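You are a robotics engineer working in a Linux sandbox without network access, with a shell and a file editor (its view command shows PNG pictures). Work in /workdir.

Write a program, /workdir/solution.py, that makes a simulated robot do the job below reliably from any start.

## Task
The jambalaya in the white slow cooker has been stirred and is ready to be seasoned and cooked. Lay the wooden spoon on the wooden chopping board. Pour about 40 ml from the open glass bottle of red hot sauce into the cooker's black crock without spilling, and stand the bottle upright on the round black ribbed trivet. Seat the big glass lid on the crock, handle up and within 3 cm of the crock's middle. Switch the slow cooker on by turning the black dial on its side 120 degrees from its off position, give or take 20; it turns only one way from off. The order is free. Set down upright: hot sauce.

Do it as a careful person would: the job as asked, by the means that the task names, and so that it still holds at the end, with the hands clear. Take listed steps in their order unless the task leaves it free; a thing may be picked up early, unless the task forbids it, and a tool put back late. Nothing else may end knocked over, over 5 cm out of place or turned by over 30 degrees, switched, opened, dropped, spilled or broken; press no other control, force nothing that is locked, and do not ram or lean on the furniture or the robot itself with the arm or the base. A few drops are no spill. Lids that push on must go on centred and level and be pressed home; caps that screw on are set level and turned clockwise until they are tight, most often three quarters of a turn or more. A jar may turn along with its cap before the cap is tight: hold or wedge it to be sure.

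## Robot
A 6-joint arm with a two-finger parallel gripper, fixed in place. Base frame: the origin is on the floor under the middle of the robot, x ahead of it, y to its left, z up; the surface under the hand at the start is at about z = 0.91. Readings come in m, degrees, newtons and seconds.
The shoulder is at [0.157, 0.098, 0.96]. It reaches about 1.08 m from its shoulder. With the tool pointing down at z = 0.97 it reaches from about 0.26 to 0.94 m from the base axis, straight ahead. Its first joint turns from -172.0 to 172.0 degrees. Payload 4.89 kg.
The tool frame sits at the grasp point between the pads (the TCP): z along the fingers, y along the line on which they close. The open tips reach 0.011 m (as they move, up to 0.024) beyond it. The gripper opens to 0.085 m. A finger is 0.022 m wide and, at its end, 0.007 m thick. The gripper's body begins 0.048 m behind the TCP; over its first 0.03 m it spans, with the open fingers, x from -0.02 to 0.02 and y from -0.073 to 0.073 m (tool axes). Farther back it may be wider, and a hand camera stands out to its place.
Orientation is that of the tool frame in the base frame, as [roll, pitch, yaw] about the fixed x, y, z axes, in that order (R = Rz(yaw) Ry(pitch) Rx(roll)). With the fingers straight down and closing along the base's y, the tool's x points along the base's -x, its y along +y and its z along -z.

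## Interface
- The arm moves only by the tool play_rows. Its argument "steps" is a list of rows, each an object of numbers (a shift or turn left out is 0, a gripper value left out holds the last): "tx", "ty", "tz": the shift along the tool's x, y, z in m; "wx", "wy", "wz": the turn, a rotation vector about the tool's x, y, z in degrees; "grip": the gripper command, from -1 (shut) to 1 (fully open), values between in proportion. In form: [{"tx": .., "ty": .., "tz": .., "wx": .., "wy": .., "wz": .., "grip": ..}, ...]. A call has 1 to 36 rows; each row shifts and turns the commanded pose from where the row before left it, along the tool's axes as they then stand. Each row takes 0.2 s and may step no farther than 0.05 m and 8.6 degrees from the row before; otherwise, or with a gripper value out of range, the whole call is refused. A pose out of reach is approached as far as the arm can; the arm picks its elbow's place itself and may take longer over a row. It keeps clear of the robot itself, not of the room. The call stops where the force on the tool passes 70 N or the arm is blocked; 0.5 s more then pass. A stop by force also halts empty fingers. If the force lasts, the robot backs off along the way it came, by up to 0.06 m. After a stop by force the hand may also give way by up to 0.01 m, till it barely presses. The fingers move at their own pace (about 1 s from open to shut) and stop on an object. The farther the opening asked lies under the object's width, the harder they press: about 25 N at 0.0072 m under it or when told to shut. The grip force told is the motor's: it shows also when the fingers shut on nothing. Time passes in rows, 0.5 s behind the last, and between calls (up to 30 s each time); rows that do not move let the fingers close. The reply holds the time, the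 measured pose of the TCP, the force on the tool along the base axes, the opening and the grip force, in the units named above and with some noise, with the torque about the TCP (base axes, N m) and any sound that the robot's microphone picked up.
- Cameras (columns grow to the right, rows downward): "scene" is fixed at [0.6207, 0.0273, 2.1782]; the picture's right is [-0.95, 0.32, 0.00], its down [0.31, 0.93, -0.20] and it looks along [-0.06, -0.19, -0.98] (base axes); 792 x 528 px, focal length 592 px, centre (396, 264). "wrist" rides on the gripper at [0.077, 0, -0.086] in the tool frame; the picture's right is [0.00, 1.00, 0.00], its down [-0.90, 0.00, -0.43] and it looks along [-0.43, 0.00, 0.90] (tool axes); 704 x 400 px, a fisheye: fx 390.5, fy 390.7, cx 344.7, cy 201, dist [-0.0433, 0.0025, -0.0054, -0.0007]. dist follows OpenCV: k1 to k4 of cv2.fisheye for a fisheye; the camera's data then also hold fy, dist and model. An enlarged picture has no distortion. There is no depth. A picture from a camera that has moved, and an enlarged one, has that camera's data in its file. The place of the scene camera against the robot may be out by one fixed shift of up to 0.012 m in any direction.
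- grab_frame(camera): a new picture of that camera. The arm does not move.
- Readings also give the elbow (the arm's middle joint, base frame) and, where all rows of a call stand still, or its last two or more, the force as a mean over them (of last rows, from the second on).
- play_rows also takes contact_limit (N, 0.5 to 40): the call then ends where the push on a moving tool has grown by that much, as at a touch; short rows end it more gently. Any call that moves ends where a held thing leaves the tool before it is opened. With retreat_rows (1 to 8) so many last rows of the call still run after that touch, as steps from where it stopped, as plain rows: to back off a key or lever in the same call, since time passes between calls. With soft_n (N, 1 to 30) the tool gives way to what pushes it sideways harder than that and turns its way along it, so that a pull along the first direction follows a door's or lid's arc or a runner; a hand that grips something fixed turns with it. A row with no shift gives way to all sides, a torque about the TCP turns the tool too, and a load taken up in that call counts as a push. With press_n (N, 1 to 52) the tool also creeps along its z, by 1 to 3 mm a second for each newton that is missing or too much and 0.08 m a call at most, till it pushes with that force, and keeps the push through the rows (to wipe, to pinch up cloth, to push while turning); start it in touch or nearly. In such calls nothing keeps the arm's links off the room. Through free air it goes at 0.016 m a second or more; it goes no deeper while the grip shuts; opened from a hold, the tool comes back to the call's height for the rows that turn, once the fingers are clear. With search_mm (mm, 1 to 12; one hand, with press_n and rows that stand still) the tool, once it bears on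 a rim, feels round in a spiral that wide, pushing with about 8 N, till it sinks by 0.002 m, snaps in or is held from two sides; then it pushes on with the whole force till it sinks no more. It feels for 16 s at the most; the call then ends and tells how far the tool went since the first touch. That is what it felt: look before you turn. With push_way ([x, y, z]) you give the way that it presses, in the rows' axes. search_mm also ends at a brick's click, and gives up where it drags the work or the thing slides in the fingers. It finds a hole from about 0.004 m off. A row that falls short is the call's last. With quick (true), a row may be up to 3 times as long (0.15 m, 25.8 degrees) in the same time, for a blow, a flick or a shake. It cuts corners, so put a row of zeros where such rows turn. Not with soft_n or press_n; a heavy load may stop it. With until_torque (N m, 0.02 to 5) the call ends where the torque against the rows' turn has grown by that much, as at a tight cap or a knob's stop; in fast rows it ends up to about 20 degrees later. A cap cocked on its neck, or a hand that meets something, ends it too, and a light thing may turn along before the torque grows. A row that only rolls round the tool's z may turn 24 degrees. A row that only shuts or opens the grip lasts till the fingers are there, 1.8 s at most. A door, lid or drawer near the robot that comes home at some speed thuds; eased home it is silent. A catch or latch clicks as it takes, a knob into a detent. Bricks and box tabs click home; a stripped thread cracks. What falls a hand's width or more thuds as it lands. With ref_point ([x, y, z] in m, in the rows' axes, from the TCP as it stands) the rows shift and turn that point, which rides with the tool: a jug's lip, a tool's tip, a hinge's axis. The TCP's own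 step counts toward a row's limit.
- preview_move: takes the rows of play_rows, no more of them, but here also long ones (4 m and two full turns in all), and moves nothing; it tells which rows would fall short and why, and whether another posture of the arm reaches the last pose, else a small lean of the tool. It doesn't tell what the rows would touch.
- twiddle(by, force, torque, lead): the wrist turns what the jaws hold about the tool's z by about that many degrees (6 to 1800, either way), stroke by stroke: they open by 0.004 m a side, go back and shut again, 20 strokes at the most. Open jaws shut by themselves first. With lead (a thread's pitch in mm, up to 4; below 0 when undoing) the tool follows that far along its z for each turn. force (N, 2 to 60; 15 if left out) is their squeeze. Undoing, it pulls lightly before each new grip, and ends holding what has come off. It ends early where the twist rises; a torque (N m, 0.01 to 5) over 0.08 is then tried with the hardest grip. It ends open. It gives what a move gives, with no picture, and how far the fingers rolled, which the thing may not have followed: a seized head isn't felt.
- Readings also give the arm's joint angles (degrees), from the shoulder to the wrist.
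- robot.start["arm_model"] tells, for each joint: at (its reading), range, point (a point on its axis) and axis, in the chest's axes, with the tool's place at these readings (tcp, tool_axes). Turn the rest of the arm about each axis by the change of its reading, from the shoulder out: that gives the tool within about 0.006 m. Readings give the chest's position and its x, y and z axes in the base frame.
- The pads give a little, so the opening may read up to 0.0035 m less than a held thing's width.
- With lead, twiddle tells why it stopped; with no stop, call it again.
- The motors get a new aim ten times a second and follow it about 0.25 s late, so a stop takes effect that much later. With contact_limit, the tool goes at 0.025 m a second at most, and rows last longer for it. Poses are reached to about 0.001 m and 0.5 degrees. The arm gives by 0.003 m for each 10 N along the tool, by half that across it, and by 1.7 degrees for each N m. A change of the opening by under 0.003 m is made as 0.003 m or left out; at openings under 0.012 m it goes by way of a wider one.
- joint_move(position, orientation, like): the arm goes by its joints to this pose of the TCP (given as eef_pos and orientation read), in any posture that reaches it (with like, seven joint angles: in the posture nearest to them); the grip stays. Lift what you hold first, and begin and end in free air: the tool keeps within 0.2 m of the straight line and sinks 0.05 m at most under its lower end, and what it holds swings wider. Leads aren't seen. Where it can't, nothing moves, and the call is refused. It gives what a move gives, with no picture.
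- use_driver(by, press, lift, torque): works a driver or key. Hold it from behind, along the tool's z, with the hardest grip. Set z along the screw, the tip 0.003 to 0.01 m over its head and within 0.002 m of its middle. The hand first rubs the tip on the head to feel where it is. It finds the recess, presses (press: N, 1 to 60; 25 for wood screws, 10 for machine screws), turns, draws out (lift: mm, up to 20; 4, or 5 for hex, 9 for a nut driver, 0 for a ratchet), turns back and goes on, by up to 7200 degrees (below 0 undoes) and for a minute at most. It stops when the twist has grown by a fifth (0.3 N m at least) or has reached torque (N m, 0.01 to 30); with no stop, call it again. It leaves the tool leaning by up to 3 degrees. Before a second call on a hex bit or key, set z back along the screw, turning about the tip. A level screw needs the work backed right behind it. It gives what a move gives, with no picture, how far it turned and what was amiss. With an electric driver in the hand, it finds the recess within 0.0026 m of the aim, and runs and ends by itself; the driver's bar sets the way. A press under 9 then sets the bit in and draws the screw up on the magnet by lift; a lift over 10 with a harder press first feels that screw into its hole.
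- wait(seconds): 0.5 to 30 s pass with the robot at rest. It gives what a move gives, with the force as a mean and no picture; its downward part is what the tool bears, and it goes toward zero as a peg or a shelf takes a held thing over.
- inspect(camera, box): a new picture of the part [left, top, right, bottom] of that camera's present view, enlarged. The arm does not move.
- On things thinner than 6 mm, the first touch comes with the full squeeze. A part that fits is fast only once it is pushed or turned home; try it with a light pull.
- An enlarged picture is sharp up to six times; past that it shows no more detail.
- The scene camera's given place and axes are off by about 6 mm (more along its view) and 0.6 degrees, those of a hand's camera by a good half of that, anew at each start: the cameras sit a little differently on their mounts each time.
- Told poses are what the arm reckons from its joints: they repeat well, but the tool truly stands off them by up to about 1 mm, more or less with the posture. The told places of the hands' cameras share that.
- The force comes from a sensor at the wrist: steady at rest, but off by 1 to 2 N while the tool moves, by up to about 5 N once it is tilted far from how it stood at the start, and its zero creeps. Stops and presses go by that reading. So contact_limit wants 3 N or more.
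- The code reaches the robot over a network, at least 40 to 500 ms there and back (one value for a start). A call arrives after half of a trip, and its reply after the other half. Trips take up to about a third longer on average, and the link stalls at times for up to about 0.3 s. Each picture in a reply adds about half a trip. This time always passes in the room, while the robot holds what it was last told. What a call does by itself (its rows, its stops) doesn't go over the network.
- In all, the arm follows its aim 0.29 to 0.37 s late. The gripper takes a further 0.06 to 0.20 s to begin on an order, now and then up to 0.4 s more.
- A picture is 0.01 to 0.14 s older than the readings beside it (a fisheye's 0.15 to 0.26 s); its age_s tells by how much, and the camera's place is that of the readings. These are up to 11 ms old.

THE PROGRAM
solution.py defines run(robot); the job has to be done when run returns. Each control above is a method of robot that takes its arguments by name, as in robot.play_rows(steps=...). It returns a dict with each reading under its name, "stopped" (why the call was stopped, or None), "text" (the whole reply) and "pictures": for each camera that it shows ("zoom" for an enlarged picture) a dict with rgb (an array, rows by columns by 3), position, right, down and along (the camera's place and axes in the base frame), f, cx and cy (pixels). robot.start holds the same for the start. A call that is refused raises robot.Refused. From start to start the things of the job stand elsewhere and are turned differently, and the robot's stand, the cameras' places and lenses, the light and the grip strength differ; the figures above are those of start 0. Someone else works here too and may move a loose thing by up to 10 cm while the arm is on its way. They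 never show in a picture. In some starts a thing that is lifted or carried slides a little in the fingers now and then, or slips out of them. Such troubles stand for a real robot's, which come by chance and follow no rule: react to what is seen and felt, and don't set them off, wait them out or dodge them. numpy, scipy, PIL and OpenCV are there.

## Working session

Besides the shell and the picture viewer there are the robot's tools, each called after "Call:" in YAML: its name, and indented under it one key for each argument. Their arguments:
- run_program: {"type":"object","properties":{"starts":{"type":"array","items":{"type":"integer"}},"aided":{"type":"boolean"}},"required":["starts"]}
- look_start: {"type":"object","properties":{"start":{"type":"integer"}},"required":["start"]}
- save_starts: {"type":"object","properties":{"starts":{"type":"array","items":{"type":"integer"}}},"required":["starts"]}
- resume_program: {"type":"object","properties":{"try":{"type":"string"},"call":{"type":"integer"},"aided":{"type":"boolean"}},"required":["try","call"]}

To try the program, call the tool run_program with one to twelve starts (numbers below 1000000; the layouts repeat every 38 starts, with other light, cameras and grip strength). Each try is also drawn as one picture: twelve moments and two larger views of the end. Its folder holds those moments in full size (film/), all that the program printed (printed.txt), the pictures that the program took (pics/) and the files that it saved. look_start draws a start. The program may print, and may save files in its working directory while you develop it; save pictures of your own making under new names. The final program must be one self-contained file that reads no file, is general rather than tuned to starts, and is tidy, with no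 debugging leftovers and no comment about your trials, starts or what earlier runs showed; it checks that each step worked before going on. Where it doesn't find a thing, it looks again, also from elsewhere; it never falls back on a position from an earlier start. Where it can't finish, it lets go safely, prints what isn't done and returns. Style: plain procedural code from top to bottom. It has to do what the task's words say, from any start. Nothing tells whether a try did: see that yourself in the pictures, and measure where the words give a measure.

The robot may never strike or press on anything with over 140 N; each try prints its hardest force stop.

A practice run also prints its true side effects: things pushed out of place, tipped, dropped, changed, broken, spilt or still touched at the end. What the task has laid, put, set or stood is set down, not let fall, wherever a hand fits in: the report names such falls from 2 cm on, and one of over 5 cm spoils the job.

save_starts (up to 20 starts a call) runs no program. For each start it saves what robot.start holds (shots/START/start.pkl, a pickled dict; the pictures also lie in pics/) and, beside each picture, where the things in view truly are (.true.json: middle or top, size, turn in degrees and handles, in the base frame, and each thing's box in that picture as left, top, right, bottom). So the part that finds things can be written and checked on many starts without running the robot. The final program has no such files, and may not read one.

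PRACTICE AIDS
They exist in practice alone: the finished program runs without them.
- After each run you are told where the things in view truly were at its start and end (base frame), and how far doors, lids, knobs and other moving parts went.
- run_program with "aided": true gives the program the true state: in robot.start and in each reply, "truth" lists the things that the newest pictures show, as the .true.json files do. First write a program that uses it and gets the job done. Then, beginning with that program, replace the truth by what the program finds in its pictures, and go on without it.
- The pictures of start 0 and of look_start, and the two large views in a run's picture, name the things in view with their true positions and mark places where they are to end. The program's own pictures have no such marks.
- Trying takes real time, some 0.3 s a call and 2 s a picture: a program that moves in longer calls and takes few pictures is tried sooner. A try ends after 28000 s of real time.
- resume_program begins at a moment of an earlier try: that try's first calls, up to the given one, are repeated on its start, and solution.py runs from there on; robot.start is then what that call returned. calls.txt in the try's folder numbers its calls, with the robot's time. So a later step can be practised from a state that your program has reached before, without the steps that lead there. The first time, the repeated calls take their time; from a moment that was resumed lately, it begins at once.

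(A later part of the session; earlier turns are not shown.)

```bash
cd /workdir && cat src/e_hand.py src/g_dial.py src/h_steps.py
```

```text
# ---------------------------------------------------------------- taking and putting

def load_of(name):
    """Balls that cover a thing, in its own axes."""
    if name == "spoon":
        return np.vstack([balls_along([-0.14, 0, 0], [0.05, 0, 0], 0.016, 16), balls_along([0.07, 0, 0], [0.125, 0, 0], 0.033)])
    if name == "bottle":
        return np.vstack([balls_along(0.01 * UP, 0.11 * UP, 0.025, 11), balls_along(0.13 * UP, 0.175 * UP, 0.015)])
    return np.vstack([np.column_stack([arc(LID_RADIUS - 0.003, 0.004, 48), np.full(48, 0.007)]), [[0, 0, 0.036, 0.036]]])


def grasps(job, name):
    """The ways to grasp a thing, best first, each as the poses by which the hand comes in."""
    place, rotation = job.things[name]
    direction = bearing(place) + wrap(angle_of(rotation[:, 0]) - bearing(place), 180)
    if name == "spoon":
        point = place + 0.02 * rotation[:, 0] + UP * (0.017 if on_crock(place) else 0.024)
        ways, back, up = [(direction, dip) for dip in (90, 80, 70)], 0.055, 0.14
    elif name == "bottle":
        point = place + 0.083 * UP
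        ways, back, up = [(bearing(place) + swing, 30) for swing in BOTTLE_SWINGS], 0.12, 0.04
    else:
        point = place + 0.066 * UP
        ways, back, up = [(direction + flip, dip) for dip in (70, 80) for flip in (0, 180)], 0.04, 0.11
    options = []
    for direction, dip in ways:
        rotation = pointing(direction, dip)
        above, near = point - back * heading(direction) + up * UP, point - 0.05 * rotation[:, 2]
        grasp = point - 0.005 * (name == "bottle") * heading(direction)
        options.append([(tcp, rotation) for tcp in (above, (above + near) / 2, near, grasp)])
    return options


def approach(job, name):
    """Bring the open fingers round a thing, looking on the way whether it is still there."""
    how = dict(enough=0.025, without=[name, "crock"] if name == "spoon" else [name], tips=False)
    travel(job, roomiest(job, grasps(job, name), **how)[0])
    if not still_there(job, name, 0.03):
        raise Failed(f"the {name} is no longer where it was")
    above, *stages, grasp = roomiest(job, grasps(job, name), **how)
    travel(job, above)
    planned = job.things[name]
    for pose in stages:
        if move(job, pose, 0.015):
            raise Failed(f"the hand met something on its way to the {name}")
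        if not still_there(job, name, 0.025 if name == "spoon" else 0.015):
            raise Failed(f"the {name} is no longer where it was")
        job.things[name] = planned
    set_opening(job, FULL_OPENING if name == "bottle" else 0.06)
    if move(job, grasp, 0.005, contact_limit=6):
        raise Failed(f"the fingers met the {name} too early")


def take(job, name):
    """Find a thing, grasp it and lift it."""
    picture = find(job, name)
    place = job.things[name][0]
    if name == "lid" and not on_crock(place):
        job.things[name] = standing(place, handle_direction(picture, place))
    approach(job, name)
    set_opening(job, 0)
    tool, balls = tool_pose(job), load_of(name)
    job.holding, job.grip = name, compose(inverse(tool), job.things[name])
    job.load = np.column_stack([job.grip[0] + balls[:, :3] @ job.grip[1].T, balls[:, 3]])
    if not well_held(job):
        raise Failed(f"the fingers did not close on the {name} as they should")
    if move(job, shifted(tool, 0.08 * UP), 0.006):
        raise Failed(f"the {name} did not come up")


def holding_at(job, pose):
    """The tool's pose for what it holds to have this pose."""
    return compose(pose, inverse(job.grip))


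def facing(job, place, direction):
    """The upright pose of the held thing at a place, with the tool pointing along a compass direction."""
    return standing(place, direction + 90 - angle_of(job.grip[1][1]))


def lower(job, goal):
    """Lower the held thing toward the tool's goal. Returns whether something came to bear it about there."""
    touched = move(job, shifted(goal, -0.008 * UP), 0.004, contact_limit=10 if job.holding == "lid" else 5)
    return bool(touched) and tool_pose(job)[0][2] < goal[0][2] + 0.035


def let_go(job):
    """Open the fingers and draw back from between things."""
    set_opening(job, FULL_OPENING if job.holding in ("bottle", None) else 0.055)
    job.holding, job.load = None, np.zeros((0, 4))
    tool = tool_pose(job)
    move(job, shifted(tool, -0.09 * tool[1][:, 2]), 0.012)
    set_opening(job, FULL_OPENING)


def put(job, places, support=None):
    """Set the held thing down in the first of some poses for which the arm has room.
    Let go of it only when it is borne, and its support is seen to be under it."""
    name = job.holding
    options = [[shifted(holding_at(job, pose), 0.06 * UP), holding_at(job, pose)] for pose in places]
    above, goal = roomiest(job, options, enough=0.025, tips=False)
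    travel(job, above)
    if not lower(job, goal) or (support and not still_there(job, support, 0.035)):
        move(job, above, 0.01)
        raise Failed(f"the {name} did not come to rest where it should")
    job.things[name] = compose(goal, job.grip)
    let_go(job)


def put_back(job):
    """After a mishap, set down what is still held where it came from, or else right here, and clear the hand."""
    for way_back in (True, True, False):
        try:
            if job.holding and job.now["opening"] > 0.003:
                goal = holding_at(job, job.things[job.holding])
                if way_back and apart(goal[0], tool_pose(job)[0]) > 0.015:
                    travel(job, shifted(goal, 0.11 * UP))
                here = tool_pose(job)
                lower(job, shifted(here, (goal[0] - here[0]) * UP))
            break
        except Failed as trouble:
            print(trouble)
    if job.holding or tool_pose(job)[0][2] < COUNTER + 0.2 or job.now["opening"] < FULL_OPENING - 0.005:
        let_go(job)


# ---------------------------------------------------------------- the dial

def dial_at(job, angle):
    """The pose of a dial on the cooker's side at this compass angle: z points out and x up."""
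    return job.things["crock"][0] + DIAL_HEIGHT * UP + COOKER_RADIUS * heading(angle), axes(heading(angle), UP)


def spot_dial(job, picture):
    """The dial's pose, if it shows on the side of the cooker that faces the camera."""
    middle = job.things["crock"][0]
    dials = [dial_at(job, angle_of(picture["position"] - middle) + angle) for angle in np.arange(-60, 60, 1.5)]
    scores = likeness(picture, dial_shape(), *map(np.array, zip(*dials)))[0]
    dial = dials[scores.argmax()]
    fit = refine(picture, dial_shape(), dial, 0.002 * dial[1].T[:2], spread=2)
    return (fit.place, axes((fit.place - middle) * [1, 1, 0], UP)) if fit.score > 0.55 else None


def find_dial(job):
    """Look round the cooker till the dial shows."""
    find(job, "crock")
    middle = job.things["crock"][0]
    for side in (125, 180, 235, 105):
        target, options = dial_at(job, bearing(middle) + side)[0], []
        for distance, slope in ((0.3, 40), (0.27, 40), (0.3, 50), (0.25, 50)):
            for swing in (0, 15, -15, 30, -30):
                direction = bearing(middle) + side + 180 + swing
                rotation = pointing(direction, slope + CAMERA_PITCH)
                options.append([(target - distance * pointing(direction, slope)[:, 2] - rotation @ CAMERA_PLACE, rotation)])
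        try:
            travel(job, roomiest(job, options)[0])
        except NoRoom:
            continue
        dial = spot_dial(job, masked(look(job), robot_balls(job)))
        if dial:
            return dial
    raise Failed("the dial was not found")


def pointer_angle(picture, dial):
    """Where the dial's white pointer stands, clockwise from straight up."""
    angles = np.arange(0, 360, 2)
    line = np.stack([arc(radius, 0.0185 - 0.2 * radius, len(angles), 179, 360) for radius in np.linspace(0.007, 0.018, 8)])
    shade = np.sort(sample(picture, "shade", dial[0] + line @ dial[1].T), axis=0)[3:].mean(axis=0)
    shade = ndimage.gaussian_filter1d(shade, 2, mode="wrap")
    if not np.median(shade) - shade.min() > 1.5:
        raise Failed("the dial's pointer cannot be seen")
    return -angles[shade.argmin()]


def on_dial(dial, dip, angle):
    """The tool's pose with its pads on the dial's sides, coming from above by dip, and turned clockwise by angle."""
    out, t = dial[1][:, 2], np.radians(dip)
    rotation = turn(-out, angle) @ pointing(angle_of(-out), dip)
    slant = rotation[:, 2] - out * (rotation[:, 2] @ out)
    return dial[0] + out * (0.0205 * np.cos(t) + 0.011 * np.sin(t) + 0.002) - 0.014 * slant, rotation


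def dial_reach(job, dial):
    """The dip and the first angle for strokes of 30 degrees that leave the arm the most room, and a pose to look from."""
    ways = [(dip, first) for dip in (25, 30, 35) for first in (-10, -20, 0, 10, 20, 30)]
    options = [[on_dial(dial, dip, first + angle) for angle in (0, 15, 30)] for dip, first in ways]
    options = [[shifted(poses[0], 0.02 * UP - 0.06 * poses[0][1][:, 2])] + poses for poses in options]
    chosen = roomiest(job, options, enough=0.015, tips=False)
    return *next(way for way, poses in zip(ways, options) if poses is chosen), chosen[0]


def read_dial(job, dial):
    """Look at the dial from close by. Returns its pose and its pointer's angle."""
    travel(job, dial_reach(job, dial)[2])
    picture = look(job)
    dial = spot_dial(job, picture)
    if not dial:
        raise Failed("the dial does not show from close by")
    return (np.append(dial[0][:2], COUNTER + DIAL_HEIGHT), dial[1]), pointer_angle(picture, dial)


def turn_dial(job, dial, by):
    """Turn the dial clockwise in short strokes, since the counter leaves the hand little room to roll."""
    dip, first, _ = dial_reach(job, dial)
    strokes = int(np.ceil(abs(by) / 31))
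    angles = first + 15 + np.linspace(-0.5, 0.5, 11) * by / strokes
    stroke = [on_dial(dial, dip, angle) for angle in angles]
    set_opening(job, 0.06)
    stop = move(job, shifted(stroke[0], 0.025 * dial[1][:, 2]), 0.01) or move(job, stroke[0], 0.005, contact_limit=8)
    for count in range(strokes):
        if stop:
            break
        set_opening(job, 0)
        stop = abs(job.now["opening"] - 2 * DIAL_RADIUS) > 0.005 or follow(job, stroke[1:])
        set_opening(job, 0.06)
        if not stop and count + 1 < strokes:
            stop = follow(job, stroke[-3::-2])
    move(job, shifted(tool_pose(job), 0.03 * dial[1][:, 2]), 0.01)
    set_opening(job, FULL_OPENING)
    if stop:
        raise Failed("the fingers did not sit well on the dial")


# ---------------------------------------------------------------- the job

def lies_on(job, name, support, within):
    """Look whether a thing is within some distance of the middle of its support."""
    picture = find(job, name)
    return spot(job, support, picture) is not None and apart(job.things[name][0], job.things[support][0]) < within


def seated(job):
    """Look at the crock, and whether the lid lies in the middle of it."""
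    picture = find(job, "crock")
    if "lid" not in job.things or not on_crock(job.things["lid"][0]):
        return False
    return spot(job, "lid", picture) is not None and apart(job.things["lid"][0], job.things["crock"][0]) < 0.012


def lay_spoon(job):
    find(job, "crock")
    job.things.setdefault("spoon", shifted(job.things["crock"], CROCK_TOP * UP))
    if on_crock(job.things["spoon"][0]) or not lies_on(job, "spoon", "board", 0.05):
        find(job, "board")
        take(job, "spoon")
        place, rotation = job.things["board"]
        direction = bearing(place) + wrap(angle_of(rotation[:, 0]) - bearing(place), 180)
        put(job, [facing(job, place + BOARD_TOP * UP, direction + flip) for flip in (0, 180)])
        if not lies_on(job, "spoon", "board", 0.05):
            raise Failed("the spoon is not well on the board")


def season(job):
    if job.poured < DOSE - 3 or not lies_on(job, "bottle", "trivet", 0.04):
        take(job, "bottle")
        if job.poured < DOSE - 3:
            pour(job)
        find(job, "trivet")
        place = job.things["trivet"][0] + TRIVET_TOP * UP
        put(job, [facing(job, place, bearing(place) + swing) for swing in BOTTLE_SWINGS], "trivet")
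        if not lies_on(job, "bottle", "trivet", 0.04):
            raise Failed("the bottle does not stand well on the trivet")


def cover(job):
    if "spoon" not in job.things or on_crock(job.things["spoon"][0]):
        raise Failed("the spoon is in the lid's way")
    if not seated(job):
        take(job, "lid")
        place = job.things["crock"][0] + LID_SEAT * UP
        put(job, [facing(job, place, bearing(place) + swing) for swing in (0, 15, -15, 30)], "crock")
        if not seated(job):
            raise Failed("the lid is not seated")


def switch_on(job):
    dial = find_dial(job)
    for _ in range(4):
        dial, angle = read_dial(job, dial)
        if job.dial_off is None:
            job.dial_off = angle
        missing = wrap(job.dial_off + DIAL_TURN - angle)
        if abs(missing) < 12:
            return travel(job, viewpoint(job, "crock", job.things["crock"][0]))
        turn_dial(job, dial, missing)
    raise Failed("the dial does not follow")


def run(robot):
    job = SimpleNamespace(robot=robot, now=robot.start, things={}, side=0, mount=np.zeros(3), mount_score=0.5,
                          holding=None, grip=None, load=np.zeros((0, 4)), sauce=None, poured=0.0, dial_off=None)
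    scene = with_maps(robot.start["pictures"]["scene"])
    for name in ("crock", "board", "trivet", "bottle", "lid"):
        for pose in scene_guesses(job, name, scene)[:1]:
            job.things[name] = pose
    steps = [(lay_spoon, "spoon on the board"), (season, "sauce poured and bottle on the trivet"),
             (cover, "lid on the crock"), (switch_on, "cooker switched on")]
    undone = []
    for step, aim in steps:
        for job.side in (0, 0, 40, -40, 20, -20):
            try:
                step(job)
                break
            except (Failed, robot.Refused) as trouble:
                print(trouble)
                put_back(job)
        else:
            undone.append(aim)
    print(f"Not done: {'; '.join(undone)}." if undone else "Done.", f"{job.poured:.0f} ml were poured.")
```

```bash
cd /workdir && cat src/f_pour.py; cat dev/spy.py; cat dev/mk.sh; cat dev/brief.sh; cat dev/showlog.py; cat dev/lib.py
```

```text
# ---------------------------------------------------------------- the sauce

def volume(tilt, level):
    """The sauce in the tipped bottle when its surface is at this level above the middle of the foot."""
    h, t = np.linspace(BOTTLE_BORE[0, 0], BOTTLE_HEIGHT, 360), np.radians(tilt)
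    r = np.interp(h, *BOTTLE_BORE.T)
    y = np.clip((level - h * np.cos(t)) / np.sin(t) / r, -1, 1)
    return 1e6 * (h[-1] - h[0]) * (r * r * (np.pi - np.arccos(y) + y * np.sqrt(1 - y * y))).mean()


def tilt_for(amount, height, below):
    """The tilt at which so much sauce reaches a point at a height in the bottle, so far below its axis."""
    tilts = np.arange(60, 97, 0.1)
    levels = height * np.cos(np.radians(tilts)) - below * np.sin(np.radians(tilts))
    return tilts[np.abs([volume(tilt, level) - amount for tilt, level in zip(tilts, levels)]).argmin()]


def sauce_left(job):
    """How much sauce the tipped bottle holds, from where the bare glass above its label turns from red to clear.
    None if no such edge shows."""
    picture = look(job, box=[145, 0, 545, 400])
    place, rotation = compose(tool_pose(job), job.grip)
    toward = rotation.T @ (picture["position"] - place)
    x, y = rotation @ heading(angle_of(toward)), rotation @ heading(angle_of(toward) + 90)
    foot = np.column_stack([x, -np.sign(y[2]) * y, rotation[:, 2]])
    fit = refine(picture, wet_foot_shape(), (place, foot), [0.002 * rotation[:, 2]], spread=12)
    if fit.score < 0.3:
        raise Failed("the bottle has slid too far in the fingers")
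    place = fit.place
    eye = rotation.T @ (picture["position"] - place)
    wall = np.vstack([arc(np.interp(h, *BOTTLE_BORE.T), h, 120, angle_of(eye), 110) for h in np.linspace(0.095, 0.103, 5)])
    rays = wall[:, None] + (wall - eye)[:, None] * np.linspace(0, 0.5, 100)[:, None]
    inside = np.hypot(rays[..., 0], rays[..., 1]) < np.interp(rays[..., 2], *BOTTLE_BORE.T) + 1e-6
    lowest = np.where(inside, rays @ rotation[2], np.inf).min(axis=1)
    tint = sample(picture, "tint", place + wall @ rotation.T).clip(0, 0.45)
    levels = np.arange(lowest.min() + 0.0015, lowest.max() - 0.0015, 0.00005)
    offsets = (levels[:, None] - lowest[np.isfinite(tint)]) / 0.001
    weights = offsets * np.exp(-offsets ** 2 / 2)
    under, over = (w @ tint[np.isfinite(tint)] / (w.sum(axis=1) + 1e-9) for w in (weights.clip(0), (-weights).clip(0)))
    edge = (under - over).argmax()
    if under[edge] - over[edge] < 0.15:
        return None
    return volume(np.degrees(np.arccos(rotation[2, 2])), levels[edge])


def pouring(job, direction, tilt):
    """The tool's pose with the bottle's mouth over the crock and the bottle tipped about a compass direction."""
    rotation = turn(heading(direction), tilt) @ facing(job, UP, direction + 5)[1]
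    height = CROCK_TOP + 0.09 + 0.2 * max(np.cos(np.radians(tilt)), 0) ** 1.5
    mouth = job.things["crock"][0] + 0.02 * heading(direction + 90) + height * UP
    return holding_at(job, (mouth - BOTTLE_HEIGHT * rotation[:, 2], rotation))


def tip(job, direction, tilt):
    now = np.degrees(np.arccos(np.clip(compose(tool_pose(job), job.grip)[1][2, 2], -1, 1)))
    if follow(job, [pouring(job, direction, t) for t in np.linspace(now, tilt, int(abs(tilt - now) / 3) + 2)[1:]]):
        raise Failed("the bottle could not be tipped")


def gauge(job, direction, expected):
    """Measure the sauce, with the bottle tipped so that it comes up to the shoulder but stays short of the neck."""
    for _ in range(7):
        tip(job, direction, tilt_for(expected, BOTTLE_BORE[2, 0], 0.014))
        pause(job, 1.5)
        left = sauce_left(job)
        if left and abs(left - expected) < 8:
            return left
        expected = left or max(expected - 15, 30)
    raise Failed("the sauce's level cannot be seen")


def pour(job):
    """Pour in rounds, each a little steeper, and measure what is left in the bottle after each."""
    find(job, "crock")
    directions = bearing(job.things["crock"][0]) + np.array([55, 60, 50, 65, 45, 70, 75, 80, 40])
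    options = [[pouring(job, direction, tilt) for tilt in (0, 30, 60, 80, 96)] for direction in directions]
    chosen = roomiest(job, options, enough=0.02)
    direction = next(direction for direction, poses in zip(directions, options) if poses is chosen)
    travel(job, chosen[0])
    try:
        left = gauge(job, direction, 125)
        job.sauce = job.sauce or left
        # The thick sauce stops running while it still stands a little above the lip.
        kept = job.sauce - DOSE - 5
        for _ in range(10):
            job.poured = job.sauce - left
            if job.poured > DOSE - 3:
                return
            tip(job, direction, tilt_for(kept, *BOTTLE_BORE[-1]))
            pause(job, 6)
            left = gauge(job, direction, min(left, kept + 18))
            kept -= 0.85 * (left - job.sauce + DOSE)
        raise Failed("too little sauce comes out")
    finally:
        tip(job, direction, 0)


# ---------------------------------------------------------------- development only: logging against the truth
import pickle,sys,traceback
np.set_printoptions(suppress=True,linewidth=200,precision=3)
NAMES={'stoneware crock':'crock','bamboo spoon':'spoon','chopping board':'board','hot sauce bottle':'bottle','trivet':'trivet','glass lid':'lid','heat dial':'dial'}
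def _stack():
    f=sys._getframe(); out=[]; job=None; name=''
    while f:
        if 'job' in f.f_locals and f.f_code.co_name not in('_stack','w','<genexpr>','<listcomp>'):
            job=f.f_locals['job']; out.append(f.f_code.co_name)
            if not name and f.f_code.co_name in('find','take'): name=f.f_locals['name']
        f=f.f_back
    return [o for o in out if o not in('look','pause','follow','move','run')],name,job
class Spy:
    def __init__(s,robot):
        s.robot=robot; s.Refused=robot.Refused; s.start=robot.start; s.T={}; s.calls=[]; s.pics=[]; s.n=0; s.last={}; s.now=robot.start
        s.take('start',robot.start)
    def take(s,name,r):
        for t in r.get('truth',[]) or []:
            if t['name'] in NAMES: s.T[NAMES[t['name']]]={**s.T.get(NAMES[t['name']],{}),**t}
        if 'eef_pos' in r: s.now=r
        stack,thing,job=_stack(); where='<'.join(stack)
        tag=(stack[0] if stack else 'start')+'_'+thing+('+'+job.holding if job and job.holding else '')
        now={k:v for k,v in s.now.items() if k not in('pictures','truth','arm_model','text')}
        s.calls.append((s.n,name+' '+where,now,dict(s.T)))
        st=job and {k:pickle.loads(pickle.dumps(v)) for k,v in vars(job).items() if k not in('robot','now')}
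        for cam,c in (r.get('pictures') or {}).items(): s.pics.append((tag+':'+cam,c,dict(s.T),now,s.n,st))
        tcp=np.array(now['eef_pos']); R=Rotation.from_euler('xyz',now['orientation'],degrees=True).as_matrix()
        for k,t in s.T.items():
            if k=='dial': continue
            p=np.array(t['top'] if k in('board','trivet') else t['centre']); rel=R.T@(p-tcp); held=bool(job and job.holding==k and now['gripper_force']>5)
            if k in s.last:
                p0,rel0,held0,t0,tcp0=s.last[k]
                if held and held0:
                    if np.linalg.norm(rel-rel0)>0.0035: print(f'   !! call {s.n} t={now["time_s"]} {where} {k} SLID in hand',(rel-rel0).round(4),'tilt',t.get('tilt'),'foot',t.get('foot_top_z'))
                elif np.linalg.norm(p-p0)>0.0035 and not (held and not held0) and not (held0 and np.linalg.norm(p-p0)<0.009): print(f'   !! call {s.n} t={now["time_s"]} {name} {where} {k} MOVED',p0,'->',p,'yaw',t0['yaw'],t['yaw'],'tilt',t.get('tilt'),'held',held0,held,'tcp',tcp0,tcp,'dist %.3f %.3f'%(np.linalg.norm(tcp0-p0),np.linalg.norm(tcp-p0)))
            s.last[k]=(p,rel,held,t,tcp)
        if r.get('heard'): print(f'   .. call {s.n} heard',r['heard'])
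        if r.get('stopped'): print(f'   .. call {s.n} {where} tcp',tcp,r['stopped'][:70],now['ft_force'],now['opening'])
        s.n+=1
    def __getattr__(s,name):
        f=getattr(s.robot,name)
        def g(**kw):
            r=f(**kw); s.take(name,r); return r
        return g
    def save(s):
        pickle.dump(s.pics,open('log.pkl','wb')); pickle.dump(s.calls,open('calls.pkl','wb'))
def _watch(fn,after):
    f=globals()[fn]
    def w(*a,**k):
        r=f(*a,**k); after(r,*a); return r
    globals()[fn]=w
_fits=[None]
_watch('search',lambda r,*a:_fits.__setitem__(0,r))
def _spot(r,job,name,picture,guess=None,*a):
    t=job.robot.T.get(name); f=_fits[0]; s=f'{job.robot.n} spot {name} (hold {job.holding}) off {r if r is None else round(r,3)} '+(' '.join('%.2f'%x.score for x in f))+(' seen %.2f'%f[0].seen if f else '')
    if t and f:
        e=(f[0].place-np.array(t.get('centre',t.get('top'))))[:2]; d=unit((f[0].place-picture['position'])[:2])
        s+=' err along %.1f side %.1f'%(e@d*1e3,(d[0]*e[1]-d[1]*e[0])*1e3)+(' yaw %.1f'%wrap(angle_of(f[0].pose[1][:,0])-t['yaw'],360 if name=='spoon' else 180) if name in('spoon','board','crock') else '')
    print(s)
_watch('spot',_spot)
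_watch('handle_direction',lambda r,*a:print('   handle',r,'true',SPY.T.get('lid',{}).get('yaw',np.nan)%180))
_watch('sauce_left',lambda r,job:print(f'{job.robot.n} sauce',r and round(r,1),'tilt %.1f'%np.degrees(np.arccos(compose(tool_pose(job),job.grip)[1][2,2])),'true tilt',SPY.T.get('bottle',{}).get('tilt')))
_watch('tip',lambda r,job,d,t:print('      tip %.1f'%t))
_watch('pointer_angle',lambda r,*a:print('   pointer',wrap(r+90),'true',SPY.T.get('dial',{}).get('now')))
_watch('dial_reach',lambda r,job,d:print('      dial reach',r[:2]))
_watch('take',lambda r,job,n,*a:print(f'{job.robot.n} took {n} width',job.now['opening'],'force',job.now['gripper_force'],'mount',job.mount*1e3,'%.2f'%job.mount_score))
_watch('put',lambda r,job,*p:print(f'{job.robot.n} put t=',job.now['time_s']))
_run=run
def run(robot):
    global SPY
    SPY=Spy(robot)
    try: _run(SPY)
    finally: SPY.save()
#!/bin/sh
# mk.sh [dev]
cd /workdir; cat src/[a-y]_*.py > solution.py
[ "$1" = dev ] && cat dev/spy.py >> solution.py
python -c "import ast;ast.parse(open('solution.py').read())"; wc solution.py
#!/bin/sh
# brief.sh 'runs/020*' : the notable lines of each try
for d in $1; do echo "=== $d"; grep -v "tip \|dial reach\|heard click" $d/printed.txt | awk '/ spot /{ for(i=1;i<=NF;i++) if($i=="off"){o=$(i+1);s=$(i+2)}; if(o=="None"||s<0.55||o>0.03||$5!="None)") print; next} {print}' | cut -c1-200; done
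import sys,pickle,cv2,numpy as np,glob
d=sorted(glob.glob(sys.argv[1]))[-1]; cols=int(sys.argv[2]); W=int(sys.argv[3]); sel=sys.argv[4:] 
log=pickle.load(open(d+'/log.pkl','rb')); ims=[]
for i,(tag,c,*_) in enumerate(log):
    if sel and not any(s==str(i) or (not s.isdigit() and tag.startswith(s)) for s in sel): continue
    im=c['rgb'][...,::-1].copy(); s=min(W/im.shape[1],W*0.8/im.shape[0]) ; im=cv2.resize(im,None,fx=s,fy=s,interpolation=cv2.INTER_AREA)
    cv2.putText(im,f'{i} {tag}',(4,16),0,0.5,(0,255,255),1); ims.append(im)
R=[]
for i in range(0,len(ims),cols):
    row=ims[i:i+cols]; H=max(x.shape[0] for x in row)
    row=np.hstack([cv2.copyMakeBorder(x,0,H-x.shape[0],0,2,0) for x in row]); R.append(row)
Wm=max(r.shape[1] for r in R)
cv2.imwrite('view/a.png',np.vstack([cv2.copyMakeBorder(r,0,0,0,Wm-r.shape[1],0) for r in R]))
import sys,pickle,glob,os,time
sys.path.insert(0,'/workdir/dev')
import data
G={}
for f in sorted(glob.glob('/workdir/src/[a-y]_*.py')): exec(compile(open(f).read(),f,'exec'),globals())
def mkjob(now,st=None):
    j=SimpleNamespace(now=now,things={},holding=None,load=np.zeros((0,4)),covered=False)
    if st: vars(j).update(st)
    return j
def truth(T):
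    out={}
    for k,t in T.items():
        if k=='dial': out[k]=(np.array(t['centre']),angle_of(-np.array(t['axis']))); continue
        p=np.array(t.get('centre',t.get('top')),float); p[2]=t['foot_top_z'][0] if k in('spoon','bottle','lid') else 0.91
        out[k]=(p,t['yaw'])
    return out
def starts(rng=range(40)):
    for s in rng:
        r,D=data.start(s)
        yield s,r,truth({k:D[n] for k,n in data.NAMES.items() if n in D})
def logs(pattern,tags):
    for d in sorted(sum([glob.glob('/workdir/'+g) for g in pattern.split(',')],[])):
        if not os.path.exists(d+'/log.pkl'): continue
        for i,(tag,c,T,now,n,st) in enumerate(pickle.load(open(d+'/log.pkl','rb'))):
            if any(tag.startswith(t) for t in tags): yield f'{d.split("/")[-1]}/{i}:{tag}',c,truth(T),mkjob(now,st),T
def sheet(ims,cols,path='/workdir/view/a.png',W=None):
    if W: ims=[cv2.resize(i,(W,int(W*i.shape[0]/i.shape[1])),interpolation=cv2.INTER_AREA) for i in ims]
    H=max(i.shape[0] for i in ims);W=max(i.shape[1] for i in ims)
    ims=[cv2.copyMakeBorder(i,0,H-i.shape[0],0,W-i.shape[1],cv2.BORDER_CONSTANT) for i in ims]
    while len(ims)%cols: ims.append(ims[0]*0)
    cv2.imwrite(path,np.vstack([np.hstack(ims[i:i+cols]) for i in range(0,len(ims),cols)]))
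def label(im,t):
    im=np.ascontiguousarray(im); cv2.putText(im,str(t),(4,22),0,0.7,(0,255,255),2); return im
def mapim(v):
    v=v['maps']
    im=np.dstack([(v['dark']+1)*100,(v['wood']+1)*127,(v['red']+1)*127]); im[np.isnan(im)]=90; return im.astype(np.uint8)

np.set_printoptions(suppress=True,linewidth=200,precision=3)
def prep(job,c,load=True): return masked(with_maps(c),robot_balls(job))
def crock_balls(p): return np.array([[*(p+UP*h),0.14] for h in (0.13,0.17)])

def calib(c,job):
    t=tool_pose(job); f=refine(with_maps(c),fingers_shape(),t,t[1].T*0.002,spread=5); return t[1].T@(t[0]-f.place),f.score
CAL={}
def calibrated(n,c,job):
    d=n.split('/')[0]
    if d not in CAL: CAL[d]=max([calib(cc,j) for _,cc,_,j,_ in logs('runs/'+d,['']) if cc.get('model')=='fisheye' and j.now['opening']>0.084][:6],key=lambda x:x[1])[0]
    return {**c,'position':c['position']+tool_pose(job)[1]@CAL[d]} if np.linalg.norm(c['position']-tool_pose(job)[0])<0.2 else c
```

```bash
cd /workdir && dev/brief.sh 'runs/020*' | head -230; cat runs/020_start20/printed.txt | head -70
```

```text
=== runs/020_start15
24 took spoon width 0.0256 force 39.7 mount [1.55  0.45  0.855] 0.60
   .. call 25 lower<put<lay_spoon tcp [ 0.499 -0.562  0.946] stopped in row 15: the force on the tool changed by as much as was ask [0.1, 0.2, 0.6] 0.0256
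29 put t= 62.9
49 took bottle width 0.0452 force 39.4 mount [1.55  0.45  0.855] 0.60
52 spot crock (hold bottle) off 0.008 0.68 0.68 0.60 seen 0.89 err along -6.4 side 4.3 yaw -1.4
57 sauce 129.7 tilt 63.2 true tilt 63
63 sauce 102.2 tilt 73.3 true tilt 73
69 sauce 102.4 tilt 75.5 true tilt 76
73 sauce 96.4 tilt 73.1 true tilt 73
79 sauce 92.4 tilt 76.8 true tilt 77
83 spot trivet (hold bottle) off 0.013 0.71 0.70 0.69 seen 1.00 err along 12.3 side 2.9
   .. call 84 lower<put<season tcp [ 0.48  -0.114  1.012] stopped in row 18: the force on the tool changed by as much as was ask [-0.4, 0.4, 3.5] 0.0452
87 spot trivet (hold bottle) off 0.002 0.63 0.63 0.17 seen 0.51 err along 9.9 side 3.5
90 put t= 197.7
   handle 14 true 171.0
   !! call 111 t=234.7 play_rows set_opening<take<cover lid MOVED [0.455 0.218 0.949] -> [0.457 0.224 0.949] yaw -9.0 13.0 tilt 0 held False False tcp [0.455 0.224 0.976] [0.455 0.224 0.976] dist 0.02
113 took lid width 0.0124 force 39.7 mount [ 1.091  1.297 -1.44 ] 0.68
   .. call 115 lower<put<cover tcp [ 0.802 -0.198  1.165] stopped in row 17: the force on the tool changed by as much as was ask [-1.8, 0.2, -5.5] 0.0124
118 spot crock (hold lid) off 0.012 0.45 0.43 0.22 seen 0.36 err along 8.7 side 11.1 yaw -0.7
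121 put t= 261.7
   pointer -6.0 true 0.0
   pointer 124.0 true 120.0
Done. 37 ml were poured.
=== runs/020_start19
24 took spoon width 0.0255 force 29.6 mount [-1.047  0.313  1.01 ] 0.75
   .. call 25 lower<put<lay_spoon tcp [ 0.459 -0.527  0.945] stopped in row 15: the force on the tool changed by as much as was ask [0.1, 0.3, 0.9] 0.0255
29 put t= 63.2
45 spot bottle (hold None) off 0.001 0.53 0.36 0.18 seen 0.85 err along -0.9 side 2.8
49 took bottle width 0.0444 force 29.2 mount [-1.047  0.313  1.01 ] 0.75
52 spot crock (hold bottle) off 0.009 0.59 0.58 0.57 seen 0.95 err along 10.4 side 2.3 yaw -51.1
57 sauce 111.9 tilt 63.7 true tilt 64
61 sauce 112.4 tilt 69.9 true tilt 70
67 sauce 99.1 tilt 77.0 true tilt 77
71 sauce 95.2 tilt 73.7 true tilt 74
77 sauce 79.0 tilt 80.4 true tilt 80
81 sauce 78.4 tilt 77.7 true tilt 78
87 sauce 68.8 tilt 81.0 true tilt 81
91 spot trivet (hold bottle) off 0.005 0.74 0.72 0.21 seen 1.00 err along 5.6 side 2.0
   .. call 92 lower<put<season tcp [ 0.392 -0.115  1.011] stopped in row 17: the force on the tool changed by as much as was ask [2.0, 1.0, 2.6] 0.0444
95 spot trivet (hold bottle) off 0.007 0.57 0.29 0.24 seen 0.50 err along 12.3 side 1.0
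98 put t= 207.5
   handle 138 true 149.0
121 took lid width 0.0123 force 29.9 mount [-1.138  0.305  0.671] 0.76
   .. call 123 lower<put<cover tcp [ 0.752 -0.15   1.163] stopped in row 17: the force on the tool changed by as much as was ask [0.2, 0.0, -1.8] 0.0123
126 spot crock (hold lid) off 0.015 0.43 0.43 0.27 seen 0.45 err along 17.2 side 0.5 yaw 36.5
129 put t= 271.6
   pointer -4.0 true 0.0
   pointer 122.0 true 120.2
Done. 44 ml were poured.
=== runs/020_start20
24 took spoon width 0.0255 force 38.0 mount [ 1.    -3.118 -5.632] 0.65
   !! call 24 t=53.4 travel<put<lay_spoon spoon SLID in hand [ 0.023 -0.002  0.09 ] tilt 0 foot [0.921, 0.928]
   .. call 24 heard thud
   .. call 24 travel<put<lay_spoon tcp [ 0.494 -0.628  1.029] stopped in row 35: the held thing left the tool; the commanded pose is [0.1, 0.4, 0.3] 0.0
the spoon slipped
37 spot spoon (hold None) off None 0.14 0.12 0.09 seen 1.00 err along -147.4 side 326.4 yaw 134.4
40 spot spoon (hold None) off None 0.17 0.11 0.10 seen 0.99 err along -190.9 side 287.8 yaw 134.5
   .. call 56 approach<take<lay_spoon tcp [ 0.491 -0.664  0.94 ] stopped in row 11: the force on the tool changed by as much as was ask [0.6, -0.7, 0.6] 0.0601
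the fingers met the spoon too early
the bottle slipped
   .. call 83 lower<put_back tcp [ 0.481 -0.384  1.051] stopped in row 8: the force on the tool changed by as much as was aske [3.1, -1.0, -2.4] 0.022
104 took bottle width 0.0455 force 37.3 mount [ 1.073 -3.408 -5.967] 0.68
107 spot crock (hold bottle) off 0.002 0.71 0.71 0.61 seen 0.96 err along -0.1 side 2.3 yaw -2.1
112 sauce 107.6 tilt 63.5 true tilt 63
116 sauce 109.7 tilt 71.6 true tilt 71
122 sauce 93.5 tilt 77.1 true tilt 77
126 sauce 91.7 tilt 75.2 true tilt 75
132 sauce 69.8 tilt 80.6 true tilt 80
136 spot trivet (hold bottle) off 0.013 0.72 0.72 0.72 seen 1.00 err along 5.6 side 3.2
   .. call 137 lower<put<season tcp [ 0.438 -0.095  1.013] stopped in row 17: the force on the tool changed by as much as was ask [1.8, -0.9, -1.8] 0.0444
140 spot trivet (hold bottle) off 0.011 0.51 0.50 0.13 seen 0.50 err along 16.1 side 1.7
143 put t= 297.1
152 spot lid (hold None) off 0.018 0.42 0.20 0.19 seen 1.00 err along -5.0 side 8.1
   handle 150 true 165.0
159 spot lid (hold None) off 0.0 0.52 0.18 0.17 seen 0.92 err along -4.0 side 1.2
162 spot lid (hold None) off 0.004 0.47 0.23 0.22 seen 0.92 err along -0.9 side -0.6
166 took lid width 0.0123 force 37.8 mount [ 1.073 -3.408 -5.967] 0.68
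   .. call 168 lower<put<cover tcp [ 0.798 -0.249  1.168] stopped in row 18: the force on the tool changed by as much as was ask [-2.7, -0.2, -5.9] 0.0123
171 spot crock (hold lid) off 0.005 0.41 0.39 0.39 seen 0.38 err along 3.8 side 5.5 yaw -12.5
174 put t= 362.7
   pointer -6.0 true 0.0
   pointer 122.0 true 120.3
Done. 40 ml were poured.
=== runs/020_start21
24 took spoon width 0.0255 force 25.3 mount [ 0.427 -5.15   3.615] 0.66
   .. call 25 lower<put<lay_spoon tcp [ 0.452 -0.63   0.946] stopped in row 16: the force on the tool changed by as much as was ask [1.0, -0.4, 1.1] 0.0255
29 put t= 58.6
49 took bottle width 0.0455 force 25.8 mount [ 0.867 -5.513  3.227] 0.69
52 spot crock (hold bottle) off 0.005 0.61 0.57 0.55 seen 0.89 err along 3.8 side -0.4 yaw 8.8
57 sauce 110.3 tilt 63.1 true tilt 63
61 sauce 111.0 tilt 70.9 true tilt 71
67 sauce 91.9 tilt 77.3 true tilt 77
73 sauce 68.4 tilt 80.2 true tilt 80
77 spot trivet (hold bottle) off 0.013 0.69 0.68 0.67 seen 1.00 err along -3.9 side -1.3
   .. call 78 lower<put<season tcp [ 0.411 -0.248  1.011] stopped in row 18: the force on the tool changed by as much as was ask [1.0, 1.2, 0.2] 0.0451
81 spot trivet (hold bottle) off 0.019 0.42 0.25 0.17 seen 0.59 err along 15.5 side -1.9
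84 put t= 169.8
   handle 104 true 101.0
107 took lid width 0.0123 force 26.0 mount [ 0.867 -5.513  3.227] 0.69
   !! call 107 t=208.5 travel<put<cover lid SLID in hand [0.062 0.004 0.2  ] tilt 0 foot [0.91, 0.988]
   .. call 107 travel<put<cover tcp [0.411 0.158 1.186] stopped in row 7: the held thing left the tool; the commanded pose is  [-0.2, -0.3, 0.1] 0.0
the lid slipped
   handle 104 true 103.0
131 took lid width 0.0123 force 25.8 mount [ 0.867 -5.513  3.227] 0.69
   !! call 132 t=259.2 travel<put<cover lid SLID in hand [0.002 0.    0.005] tilt 3 foot [1.146, 1.237]
   .. call 133 lower<put<cover tcp [ 0.75  -0.252  1.17 ] stopped in row 17: the force on the tool changed by as much as was ask [0.4, 0.9, -2.8] 0.0123
136 spot crock (hold lid) off 0.01 0.46 0.44 0.20 seen 0.31 err along 5.7 side 6.4 yaw -11.7
139 put t= 270.7
   pointer -6.0 true 0.0
   pointer 120.0 true 119.7
Done. 43 ml were poured.
=== runs/020_start23
7 spot board (hold None) off 0.032 0.69 0.34 0.34 seen 0.90 err along 10.6 side 1.3 yaw 3.9
24 took spoon width 0.0252 force 27.7 mount [-3.565 -0.707 -0.783] 0.67
   .. call 25 lower<put<lay_spoon tcp [ 0.456 -0.63   0.945] stopped in row 16: the force on the tool changed by as much as was ask [0.8, -0.4, 1.2] 0.0252
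29 put t= 58.9
49 took bottle width 0.0455 force 27.3 mount [-3.565 -0.707 -0.783] 0.67
52 spot crock (hold bottle) off 0.011 0.65 0.62 0.56 seen 0.96 err along 12.1 side 0.3 yaw 0.3
57 sauce 95.6 tilt 63.4 true tilt 64
61 sauce 95.9 tilt 74.8 true tilt 75
67 sauce 67.0 tilt 79.7 true tilt 80
73 sauce 58.9 tilt 81.5 true tilt 82
79 sauce 59.2 tilt 81.7 true tilt 82
85 sauce 52.8 tilt 82.3 true tilt 82
   !! call 86 t=178.0 travel<find<season bottle SLID in hand [0.    0.    0.004] tilt 32 foot [1.028, 1.216]
89 spot trivet (hold bottle) off 0.016 0.72 0.71 0.17 seen 1.00 err along 2.6 side -1.4
   .. call 90 lower<put<season tcp [ 0.389 -0.191  1.014] stopped in row 16: the force on the tool changed by as much as was ask [-2.4, 1.8, 3.1] 0.0455
93 spot trivet (hold bottle) off 0.012 0.53 0.52 0.09 seen 0.49 err along 14.9 side 0.9
96 put t= 194.5
   handle 82 true 87.0
119 took lid width 0.0126 force 27.3 mount [-2.    -0.247 -1.55 ] 0.72
   .. call 121 lower<put<cover tcp [ 0.753 -0.25   1.163] stopped in row 18: the force on the tool changed by as much as was ask [1.0, 0.3, -4.3] 0.0126
124 spot crock (hold lid) off 0.007 0.45 0.42 0.24 seen 0.41 err along 7.9 side 5.5 yaw -4.1
127 put t= 251.9
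   pointer -2.0 true 0.0
   pointer 120.0 true 119.7
Done. 43 ml were poured.
=== runs/020_start24
24 took spoon width 0.0256 force 30.7 mount [-0.59  -2.854 -2.003] 0.71
   .. call 25 lower<put<lay_spoon tcp [ 0.503 -0.612  0.945] stopped in row 16: the force on the tool changed by as much as was ask [0.3, -0.2, 1.0] 0.0256
29 put t= 63.8
49 took bottle width 0.0456 force 30.5 mount [-0.59  -2.854 -2.003] 0.71
52 spot crock (hold bottle) off 0.006 0.73 0.73 0.71 seen 0.95 err along -6.2 side -2.2 yaw -1.6
57 sauce 119.3 tilt 63.3 true tilt 63
   !! call 57 t=121.7 tip<pour<season bottle SLID in hand [ 0.005 -0.001  0.   ] tilt 86 foot [1.162, 1.233]
63 sauce 102.7 tilt 75.5 true tilt 76
67 sauce 102.5 tilt 73.1 true tilt 73
73 sauce 86.7 tilt 78.9 true tilt 79
77 sauce 85.6 tilt 76.6 true tilt 77
83 sauce 78.9 tilt 80.0 true tilt 80
87 sauce 80.5 tilt 77.9 true tilt 78
   !! call 87 t=184.7 tip<pour<season bottle SLID in hand [-0.001 -0.     0.004] tilt 1 foot [1.21, 1.394]
91 spot trivet (hold bottle) off 0.013 0.68 0.68 0.20 seen 1.00 err along 4.0 side 2.2
   .. call 92 lower<put<season tcp [ 0.448 -0.057  1.019] stopped in row 16: the force on the tool changed by as much as was ask [-1.4, 1.0, -1.8] 0.0444
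95 spot trivet (hold bottle) off 0.004 0.55 0.54 0.13 seen 0.50 err along 7.1 side 2.9
98 put t= 210.9
107 spot lid (hold None) off 0.022 0.45 0.26 0.24 seen 1.00 err along -8.8 side -0.5
   handle 64 true 87.0
   !! call 119 t=250.4 play_rows set_opening<take<cover lid MOVED [0.482 0.194 0.949] -> [0.486 0.194 0.949] yaw -93.0 -116.0 tilt 0 held False False tcp [0.484 0.189 0.976] [0.484 0.189 0.976] dist 0
121 took lid width 0.0124 force 30.4 mount [-0.59  -2.854 -2.003] 0.71
   !! call 121 t=262.7 travel<put<cover lid SLID in hand [0.002 0.    0.003] tilt 1 foot [1.179, 1.259]
   .. call 123 lower<put<cover tcp [ 0.798 -0.248  1.167] stopped in row 18: the force on the tool changed by as much as was ask [-0.2, -0.3, -2.9] 0.0124
126 spot crock (hold lid) off 0.019 0.47 0.44 0.19 seen 0.38 err along -20.2 side -0.9 yaw 49.0
129 put t= 278.0
   pointer -4.0 true 0.0
   pointer 124.0 true 120.2
Done. 39 ml were poured.
=== runs/020_start25
24 took spoon width 0.0252 force 37.7 mount [ 3.44   1.845 -0.9  ] 0.66
   .. call 25 lower<put<lay_spoon tcp [ 0.455 -0.579  0.945] stopped in row 16: the force on the tool changed by as much as was ask [-0.1, -0.5, 0.5] 0.0252
29 put t= 71.1
49 took bottle width 0.0448 force 37.1 mount [ 3.44   1.845 -0.9  ] 0.66
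52 spot crock (hold bottle) off 0.015 0.57 0.56 0.54 seen 0.95 err along -6.2 side 9.9 yaw 35.3
57 sauce 133.1 tilt 63.6 true tilt 64
61 sauce 132.3 tilt 59.9 true tilt 60
67 sauce 109.8 tilt 72.2 true tilt 72
73 sauce 94.2 tilt 75.6 true tilt 76
77 spot trivet (hold bottle) off 0.013 0.67 0.67 0.16 seen 1.00 err along 9.0 side -0.7
   .. call 78 lower<put<season tcp [ 0.417 -0.093  1.012] stopped in row 17: the force on the tool changed by as much as was ask [0.6, 3.0, 0.7] 0.0448
81 spot trivet (hold bottle) off 0.009 0.53 0.16 0.15 seen 0.53 err along 15.9 side 5.7
84 put t= 205.9
   handle 8 true 179.0
103 spot lid (hold None) off 0.001 0.54 0.23 0.18 seen 0.92 err along 2.2 side 4.3
   !! call 105 t=251.1 play_rows set_opening<take<cover lid MOVED [0.405 0.203 0.949] -> [0.405 0.208 0.949] yaw 179.0 -172.0 tilt 0 held False False tcp [0.406 0.208 0.975] [0.406 0.208 0.976] dist 0
107 took lid width 0.0124 force 37.9 mount [ 2.918  1.595 -0.495] 0.70
   .. call 109 lower<put<cover tcp [ 0.751 -0.2    1.164] stopped in row 18: the force on the tool changed by as much as was ask [-1.4, -0.5, -3.9] 0.0124
112 spot crock (hold lid) off 0.001 0.44 0.42 0.42 seen 0.47 err along 2.8 side 0.0 yaw -11.6
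115 put t= 281.2
   pointer -6.0 true 0.0
   pointer 122.0 true 120.9
Done. 38 ml were poured.
=== runs/020_start35
24 took spoon width 0.0255 force 27.0 mount [-1.113  0.867 -2.314] 0.60
   .. call 25 lower<put<lay_spoon tcp [ 0.452 -0.675  0.945] stopped in row 15: the force on the tool changed by as much as was ask [0.0, -0.7, 1.2] 0.0255
29 put t= 56.2
49 took bottle width 0.0448 force 26.5 mount [-1.1    1.1   -3.874] 0.65
52 spot crock (hold bottle) off 0.003 0.66 0.66 0.38 seen 0.94 err along -5.4 side -1.5 yaw 0.4
57 sauce 127.3 tilt 63.4 true tilt 63
63 sauce 106.3 tilt 74.1 true tilt 74
69 sauce 88.3 tilt 76.9 true tilt 77
73 spot trivet (hold bottle) off 0.004 0.70 0.69 0.20 seen 1.00 err along 4.7 side 2.5
   .. call 74 lower<put<season tcp [ 0.365 -0.248  1.011] stopped in row 18: the force on the tool changed by as much as was ask [0.7, 1.4, -0.1] 0.0448
77 spot trivet (hold bottle) off 0.007 0.47 0.16 0.13 seen 0.50 err along 10.0 side 2.7
80 put t= 161.5
   handle 176 true 171.0
99 spot lid (hold None) off 0.005 0.53 0.20 0.18 seen 0.92 err along -2.4 side 1.5
   !! call 101 t=195.0 play_rows set_opening<take<cover lid MOVED [0.436 0.037 0.949] -> [0.437 0.043 0.949] yaw -9.0 -4.0 tilt 0 held False False tcp [0.432 0.044 0.976] [0.432 0.044 0.977] dist 0.02
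103 took lid width 0.0126 force 26.6 mount [-2.     1.385 -2.441] 0.68
   .. call 105 lower<put<cover tcp [ 0.75  -0.298  1.164] stopped in row 18: the force on the tool changed by as much as was ask [-0.2, -0.2, -1.5] 0.0126
108 spot crock (hold lid) off 0.007 0.46 0.46 0.40 seen 0.46 err along 4.3 side 5.4 yaw -35.5
111 put t= 219.3
   pointer 0.0 true 0.0
   pointer 124.0 true 120.2
Done. 39 ml were poured.
4 spot crock (hold None) off 0.009 0.69 0.69 0.69 seen 0.96 err along 1.2 side 1.7 yaw -0.8
7 spot board (hold None) off 0.009 0.64 0.33 0.32 seen 0.87 err along 1.4 side -8.2 yaw 3.1
10 spot spoon (hold None) off 0.019 0.88 0.64 0.50 seen 1.00 err along 2.2 side 1.7 yaw 0.0
13 spot spoon (hold None) off 0.004 0.87 0.68 0.62 seen 0.92 err along 6.5 side 0.9 yaw -0.0
17 spot spoon (hold None) off 0.0 0.83 0.66 0.64 seen 0.79 err along 6.5 side 1.0 yaw -0.0
20 spot spoon (hold None) off 0.001 0.70 0.61 0.57 seen 0.57 err along 7.1 side 1.0 yaw -0.2
24 took spoon width 0.0255 force 38.0 mount [ 1.    -3.118 -5.632] 0.65
   !! call 24 t=53.4 travel<put<lay_spoon spoon SLID in hand [ 0.023 -0.002  0.09 ] tilt 0 foot [0.921, 0.928]
   .. call 24 heard thud
   .. call 24 travel<put<lay_spoon tcp [ 0.494 -0.628  1.029] stopped in row 35: the held thing left the tool; the commanded pose is [0.1, 0.4, 0.3] 0.0
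the spoon slipped
31 spot crock (hold None) off 0.001 0.80 0.80 0.80 seen 0.98 err along 0.4 side 1.4 yaw -2.8
34 spot board (hold None) off 0.015 0.63 0.33 0.32 seen 0.88 err along -9.3 side 2.4 yaw 2.2
37 spot spoon (hold None) off None 0.14 0.12 0.09 seen 1.00 err along -147.4 side 326.4 yaw 134.4
40 spot spoon (hold None) off None 0.17 0.11 0.10 seen 0.99 err along -190.9 side 287.8 yaw 134.5
45 spot spoon (hold None) off 0.013 0.65 0.50 0.41 seen 1.00 err along -3.0 side -2.5 yaw -0.9
48 spot spoon (hold None) off 0.026 0.60 0.51 0.46 seen 0.87 err along 25.0 side -5.0 yaw -169.5
52 spot spoon (hold None) off 0.005 0.59 0.56 0.50 seen 0.76 err along 18.5 side -9.7 yaw -175.8
55 spot spoon (hold None) off 0.002 0.61 0.57 0.51 seen 0.62 err along 20.8 side -11.3 yaw -173.1
   .. call 56 approach<take<lay_spoon tcp [ 0.491 -0.664  0.94 ] stopped in row 11: the force on the tool changed by as much as was ask [0.6, -0.7, 0.6] 0.0601
the fingers met the spoon too early
63 spot crock (hold None) off 0.003 0.80 0.80 0.80 seen 0.98 err along -0.5 side 2.9 yaw 3.0
66 spot spoon (hold None) off 0.03 0.74 0.56 0.42 seen 1.00 err along -2.6 side 5.1 yaw -1.3
66 spot board (hold None) off 0.014 0.61 0.32 0.32 seen 0.81 err along -4.7 side -6.6 yaw 3.0
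69 spot bottle (hold None) off 0.028 0.85 0.23 0.12 seen 1.00 err along -1.4 side 1.2
72 spot bottle (hold None) off 0.001 0.76 0.36 0.36 seen 1.00 err along -0.4 side 0.7
76 spot bottle (hold None) off 0.0 0.77 0.38 0.26 seen 1.00 err along -0.8 side 1.0
79 spot bottle (hold None) off 0.001 0.65 0.54 0.43 seen 0.85 err along 0.9 side 1.2
the bottle slipped
   .. call 83 lower<put_back tcp [ 0.481 -0.384  1.051] stopped in row 8: the force on the tool changed by as much as was aske [3.1, -1.0, -2.4] 0.022
90 spot bottle (hold None) off 0.006 0.92 0.20 0.14 seen 1.00 err along -1.1 side 1.5
93 spot bottle (hold None) off 0.001 0.90 0.49 0.23 seen 1.00 err along -0.8 side 1.3
97 spot bottle (hold None) off 0.002 0.88 0.53 0.22 seen 1.00 err along 1.6 side 0.7
100 spot bottle (hold None) off 0.001 0.81 0.66 0.25 seen 0.85 err along 0.1 side 0.9
104 took bottle width 0.0455 force 37.3 mount [ 1.073 -3.408 -5.967] 0.68
107 spot crock (hold bottle) off 0.002 0.71 0.71 0.61 seen 0.96 err along -0.1 side 2.3 yaw -2.1
      tip 63.5
112 sauce 107.6 tilt 63.5 true tilt 63
      tip 71.5
116 sauce 109.7 tilt 71.6 true tilt 71
      tip 87.1
      tip 77.2
122 sauce 93.5 tilt 77.1 true tilt 77
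      tip 75.1
126 sauce 91.7 tilt 75.2 true tilt 75
      tip 89.0
      tip 80.5
132 sauce 69.8 tilt 80.6 true tilt 80
      tip 0.0
136 spot trivet (hold bottle) off 0.013 0.72 0.72 0.72 seen 1.00 err along 5.6 side 3.2
   .. call 137 lower<put<season tcp [ 0.438 -0.095  1.013] stopped in row 17: the force on the tool changed by as much as was ask [1.8, -0.9, -1.8] 0.0444
140 spot trivet (hold bottle) off 0.011 0.51 0.50 0.13 seen 0.50 err along 16.1 side 1.7
143 put t= 297.1
146 spot bottle (hold None) off 0.005 0.68 0.09 0.01 seen 1.00 err along -2.4 side 2.1
146 spot trivet (hold None) off 0.015 0.71 0.70 0.18 seen 1.00 err along 1.4 side 1.9
149 spot crock (hold None) off 0.002 0.77 0.77 0.77 seen 0.98 err along 0.1 side 1.5 yaw -3.1
152 spot lid (hold None) off 0.018 0.42 0.20 0.19 seen 1.00 err along -5.0 side 8.1
   handle 150 true 165.0
155 spot lid (hold None) off 0.007 0.57 0.19 0.16 seen 0.92 err along -4.1 side 0.9
159 spot lid (hold None) off 0.0 0.52 0.18 0.17 seen 0.92 err along -4.0 side 1.2
162 spot lid (hold None) off 0.004 0.47 0.23 0.22 seen 0.92 err along -0.9 side -0.6
166 took lid width 0.0123 force 37.8 mount [ 1.073 -3.408 -5.967] 0.68
   .. call 168 lower<put<cover tcp [ 0.798 -0.249  1.168] stopped in row 18: the force on the tool changed by as much as was ask [-2.7, -0.2, -5.9] 0.0123
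171 spot crock (hold lid) off 0.005 0.41 0.39 0.39 seen 0.38 err along 3.8 side 5.5 yaw -12.5
174 put t= 362.7
177 spot crock (hold None) off 0.001 0.66 0.65 0.65 seen 0.98 err along 0.5 side 1.9 yaw 6.7
177 spot lid (hold None) off 0.005 0.99 0.22 0.18 seen 1.00 err along 3.5 side 1.8
180 spot crock (hold None) off 0.001 0.67 0.67 0.26 seen 0.98 err along 1.3 side 1.8 yaw -2.4
      dial reach (30, 0)
   pointer -6.0 true 0.0
```

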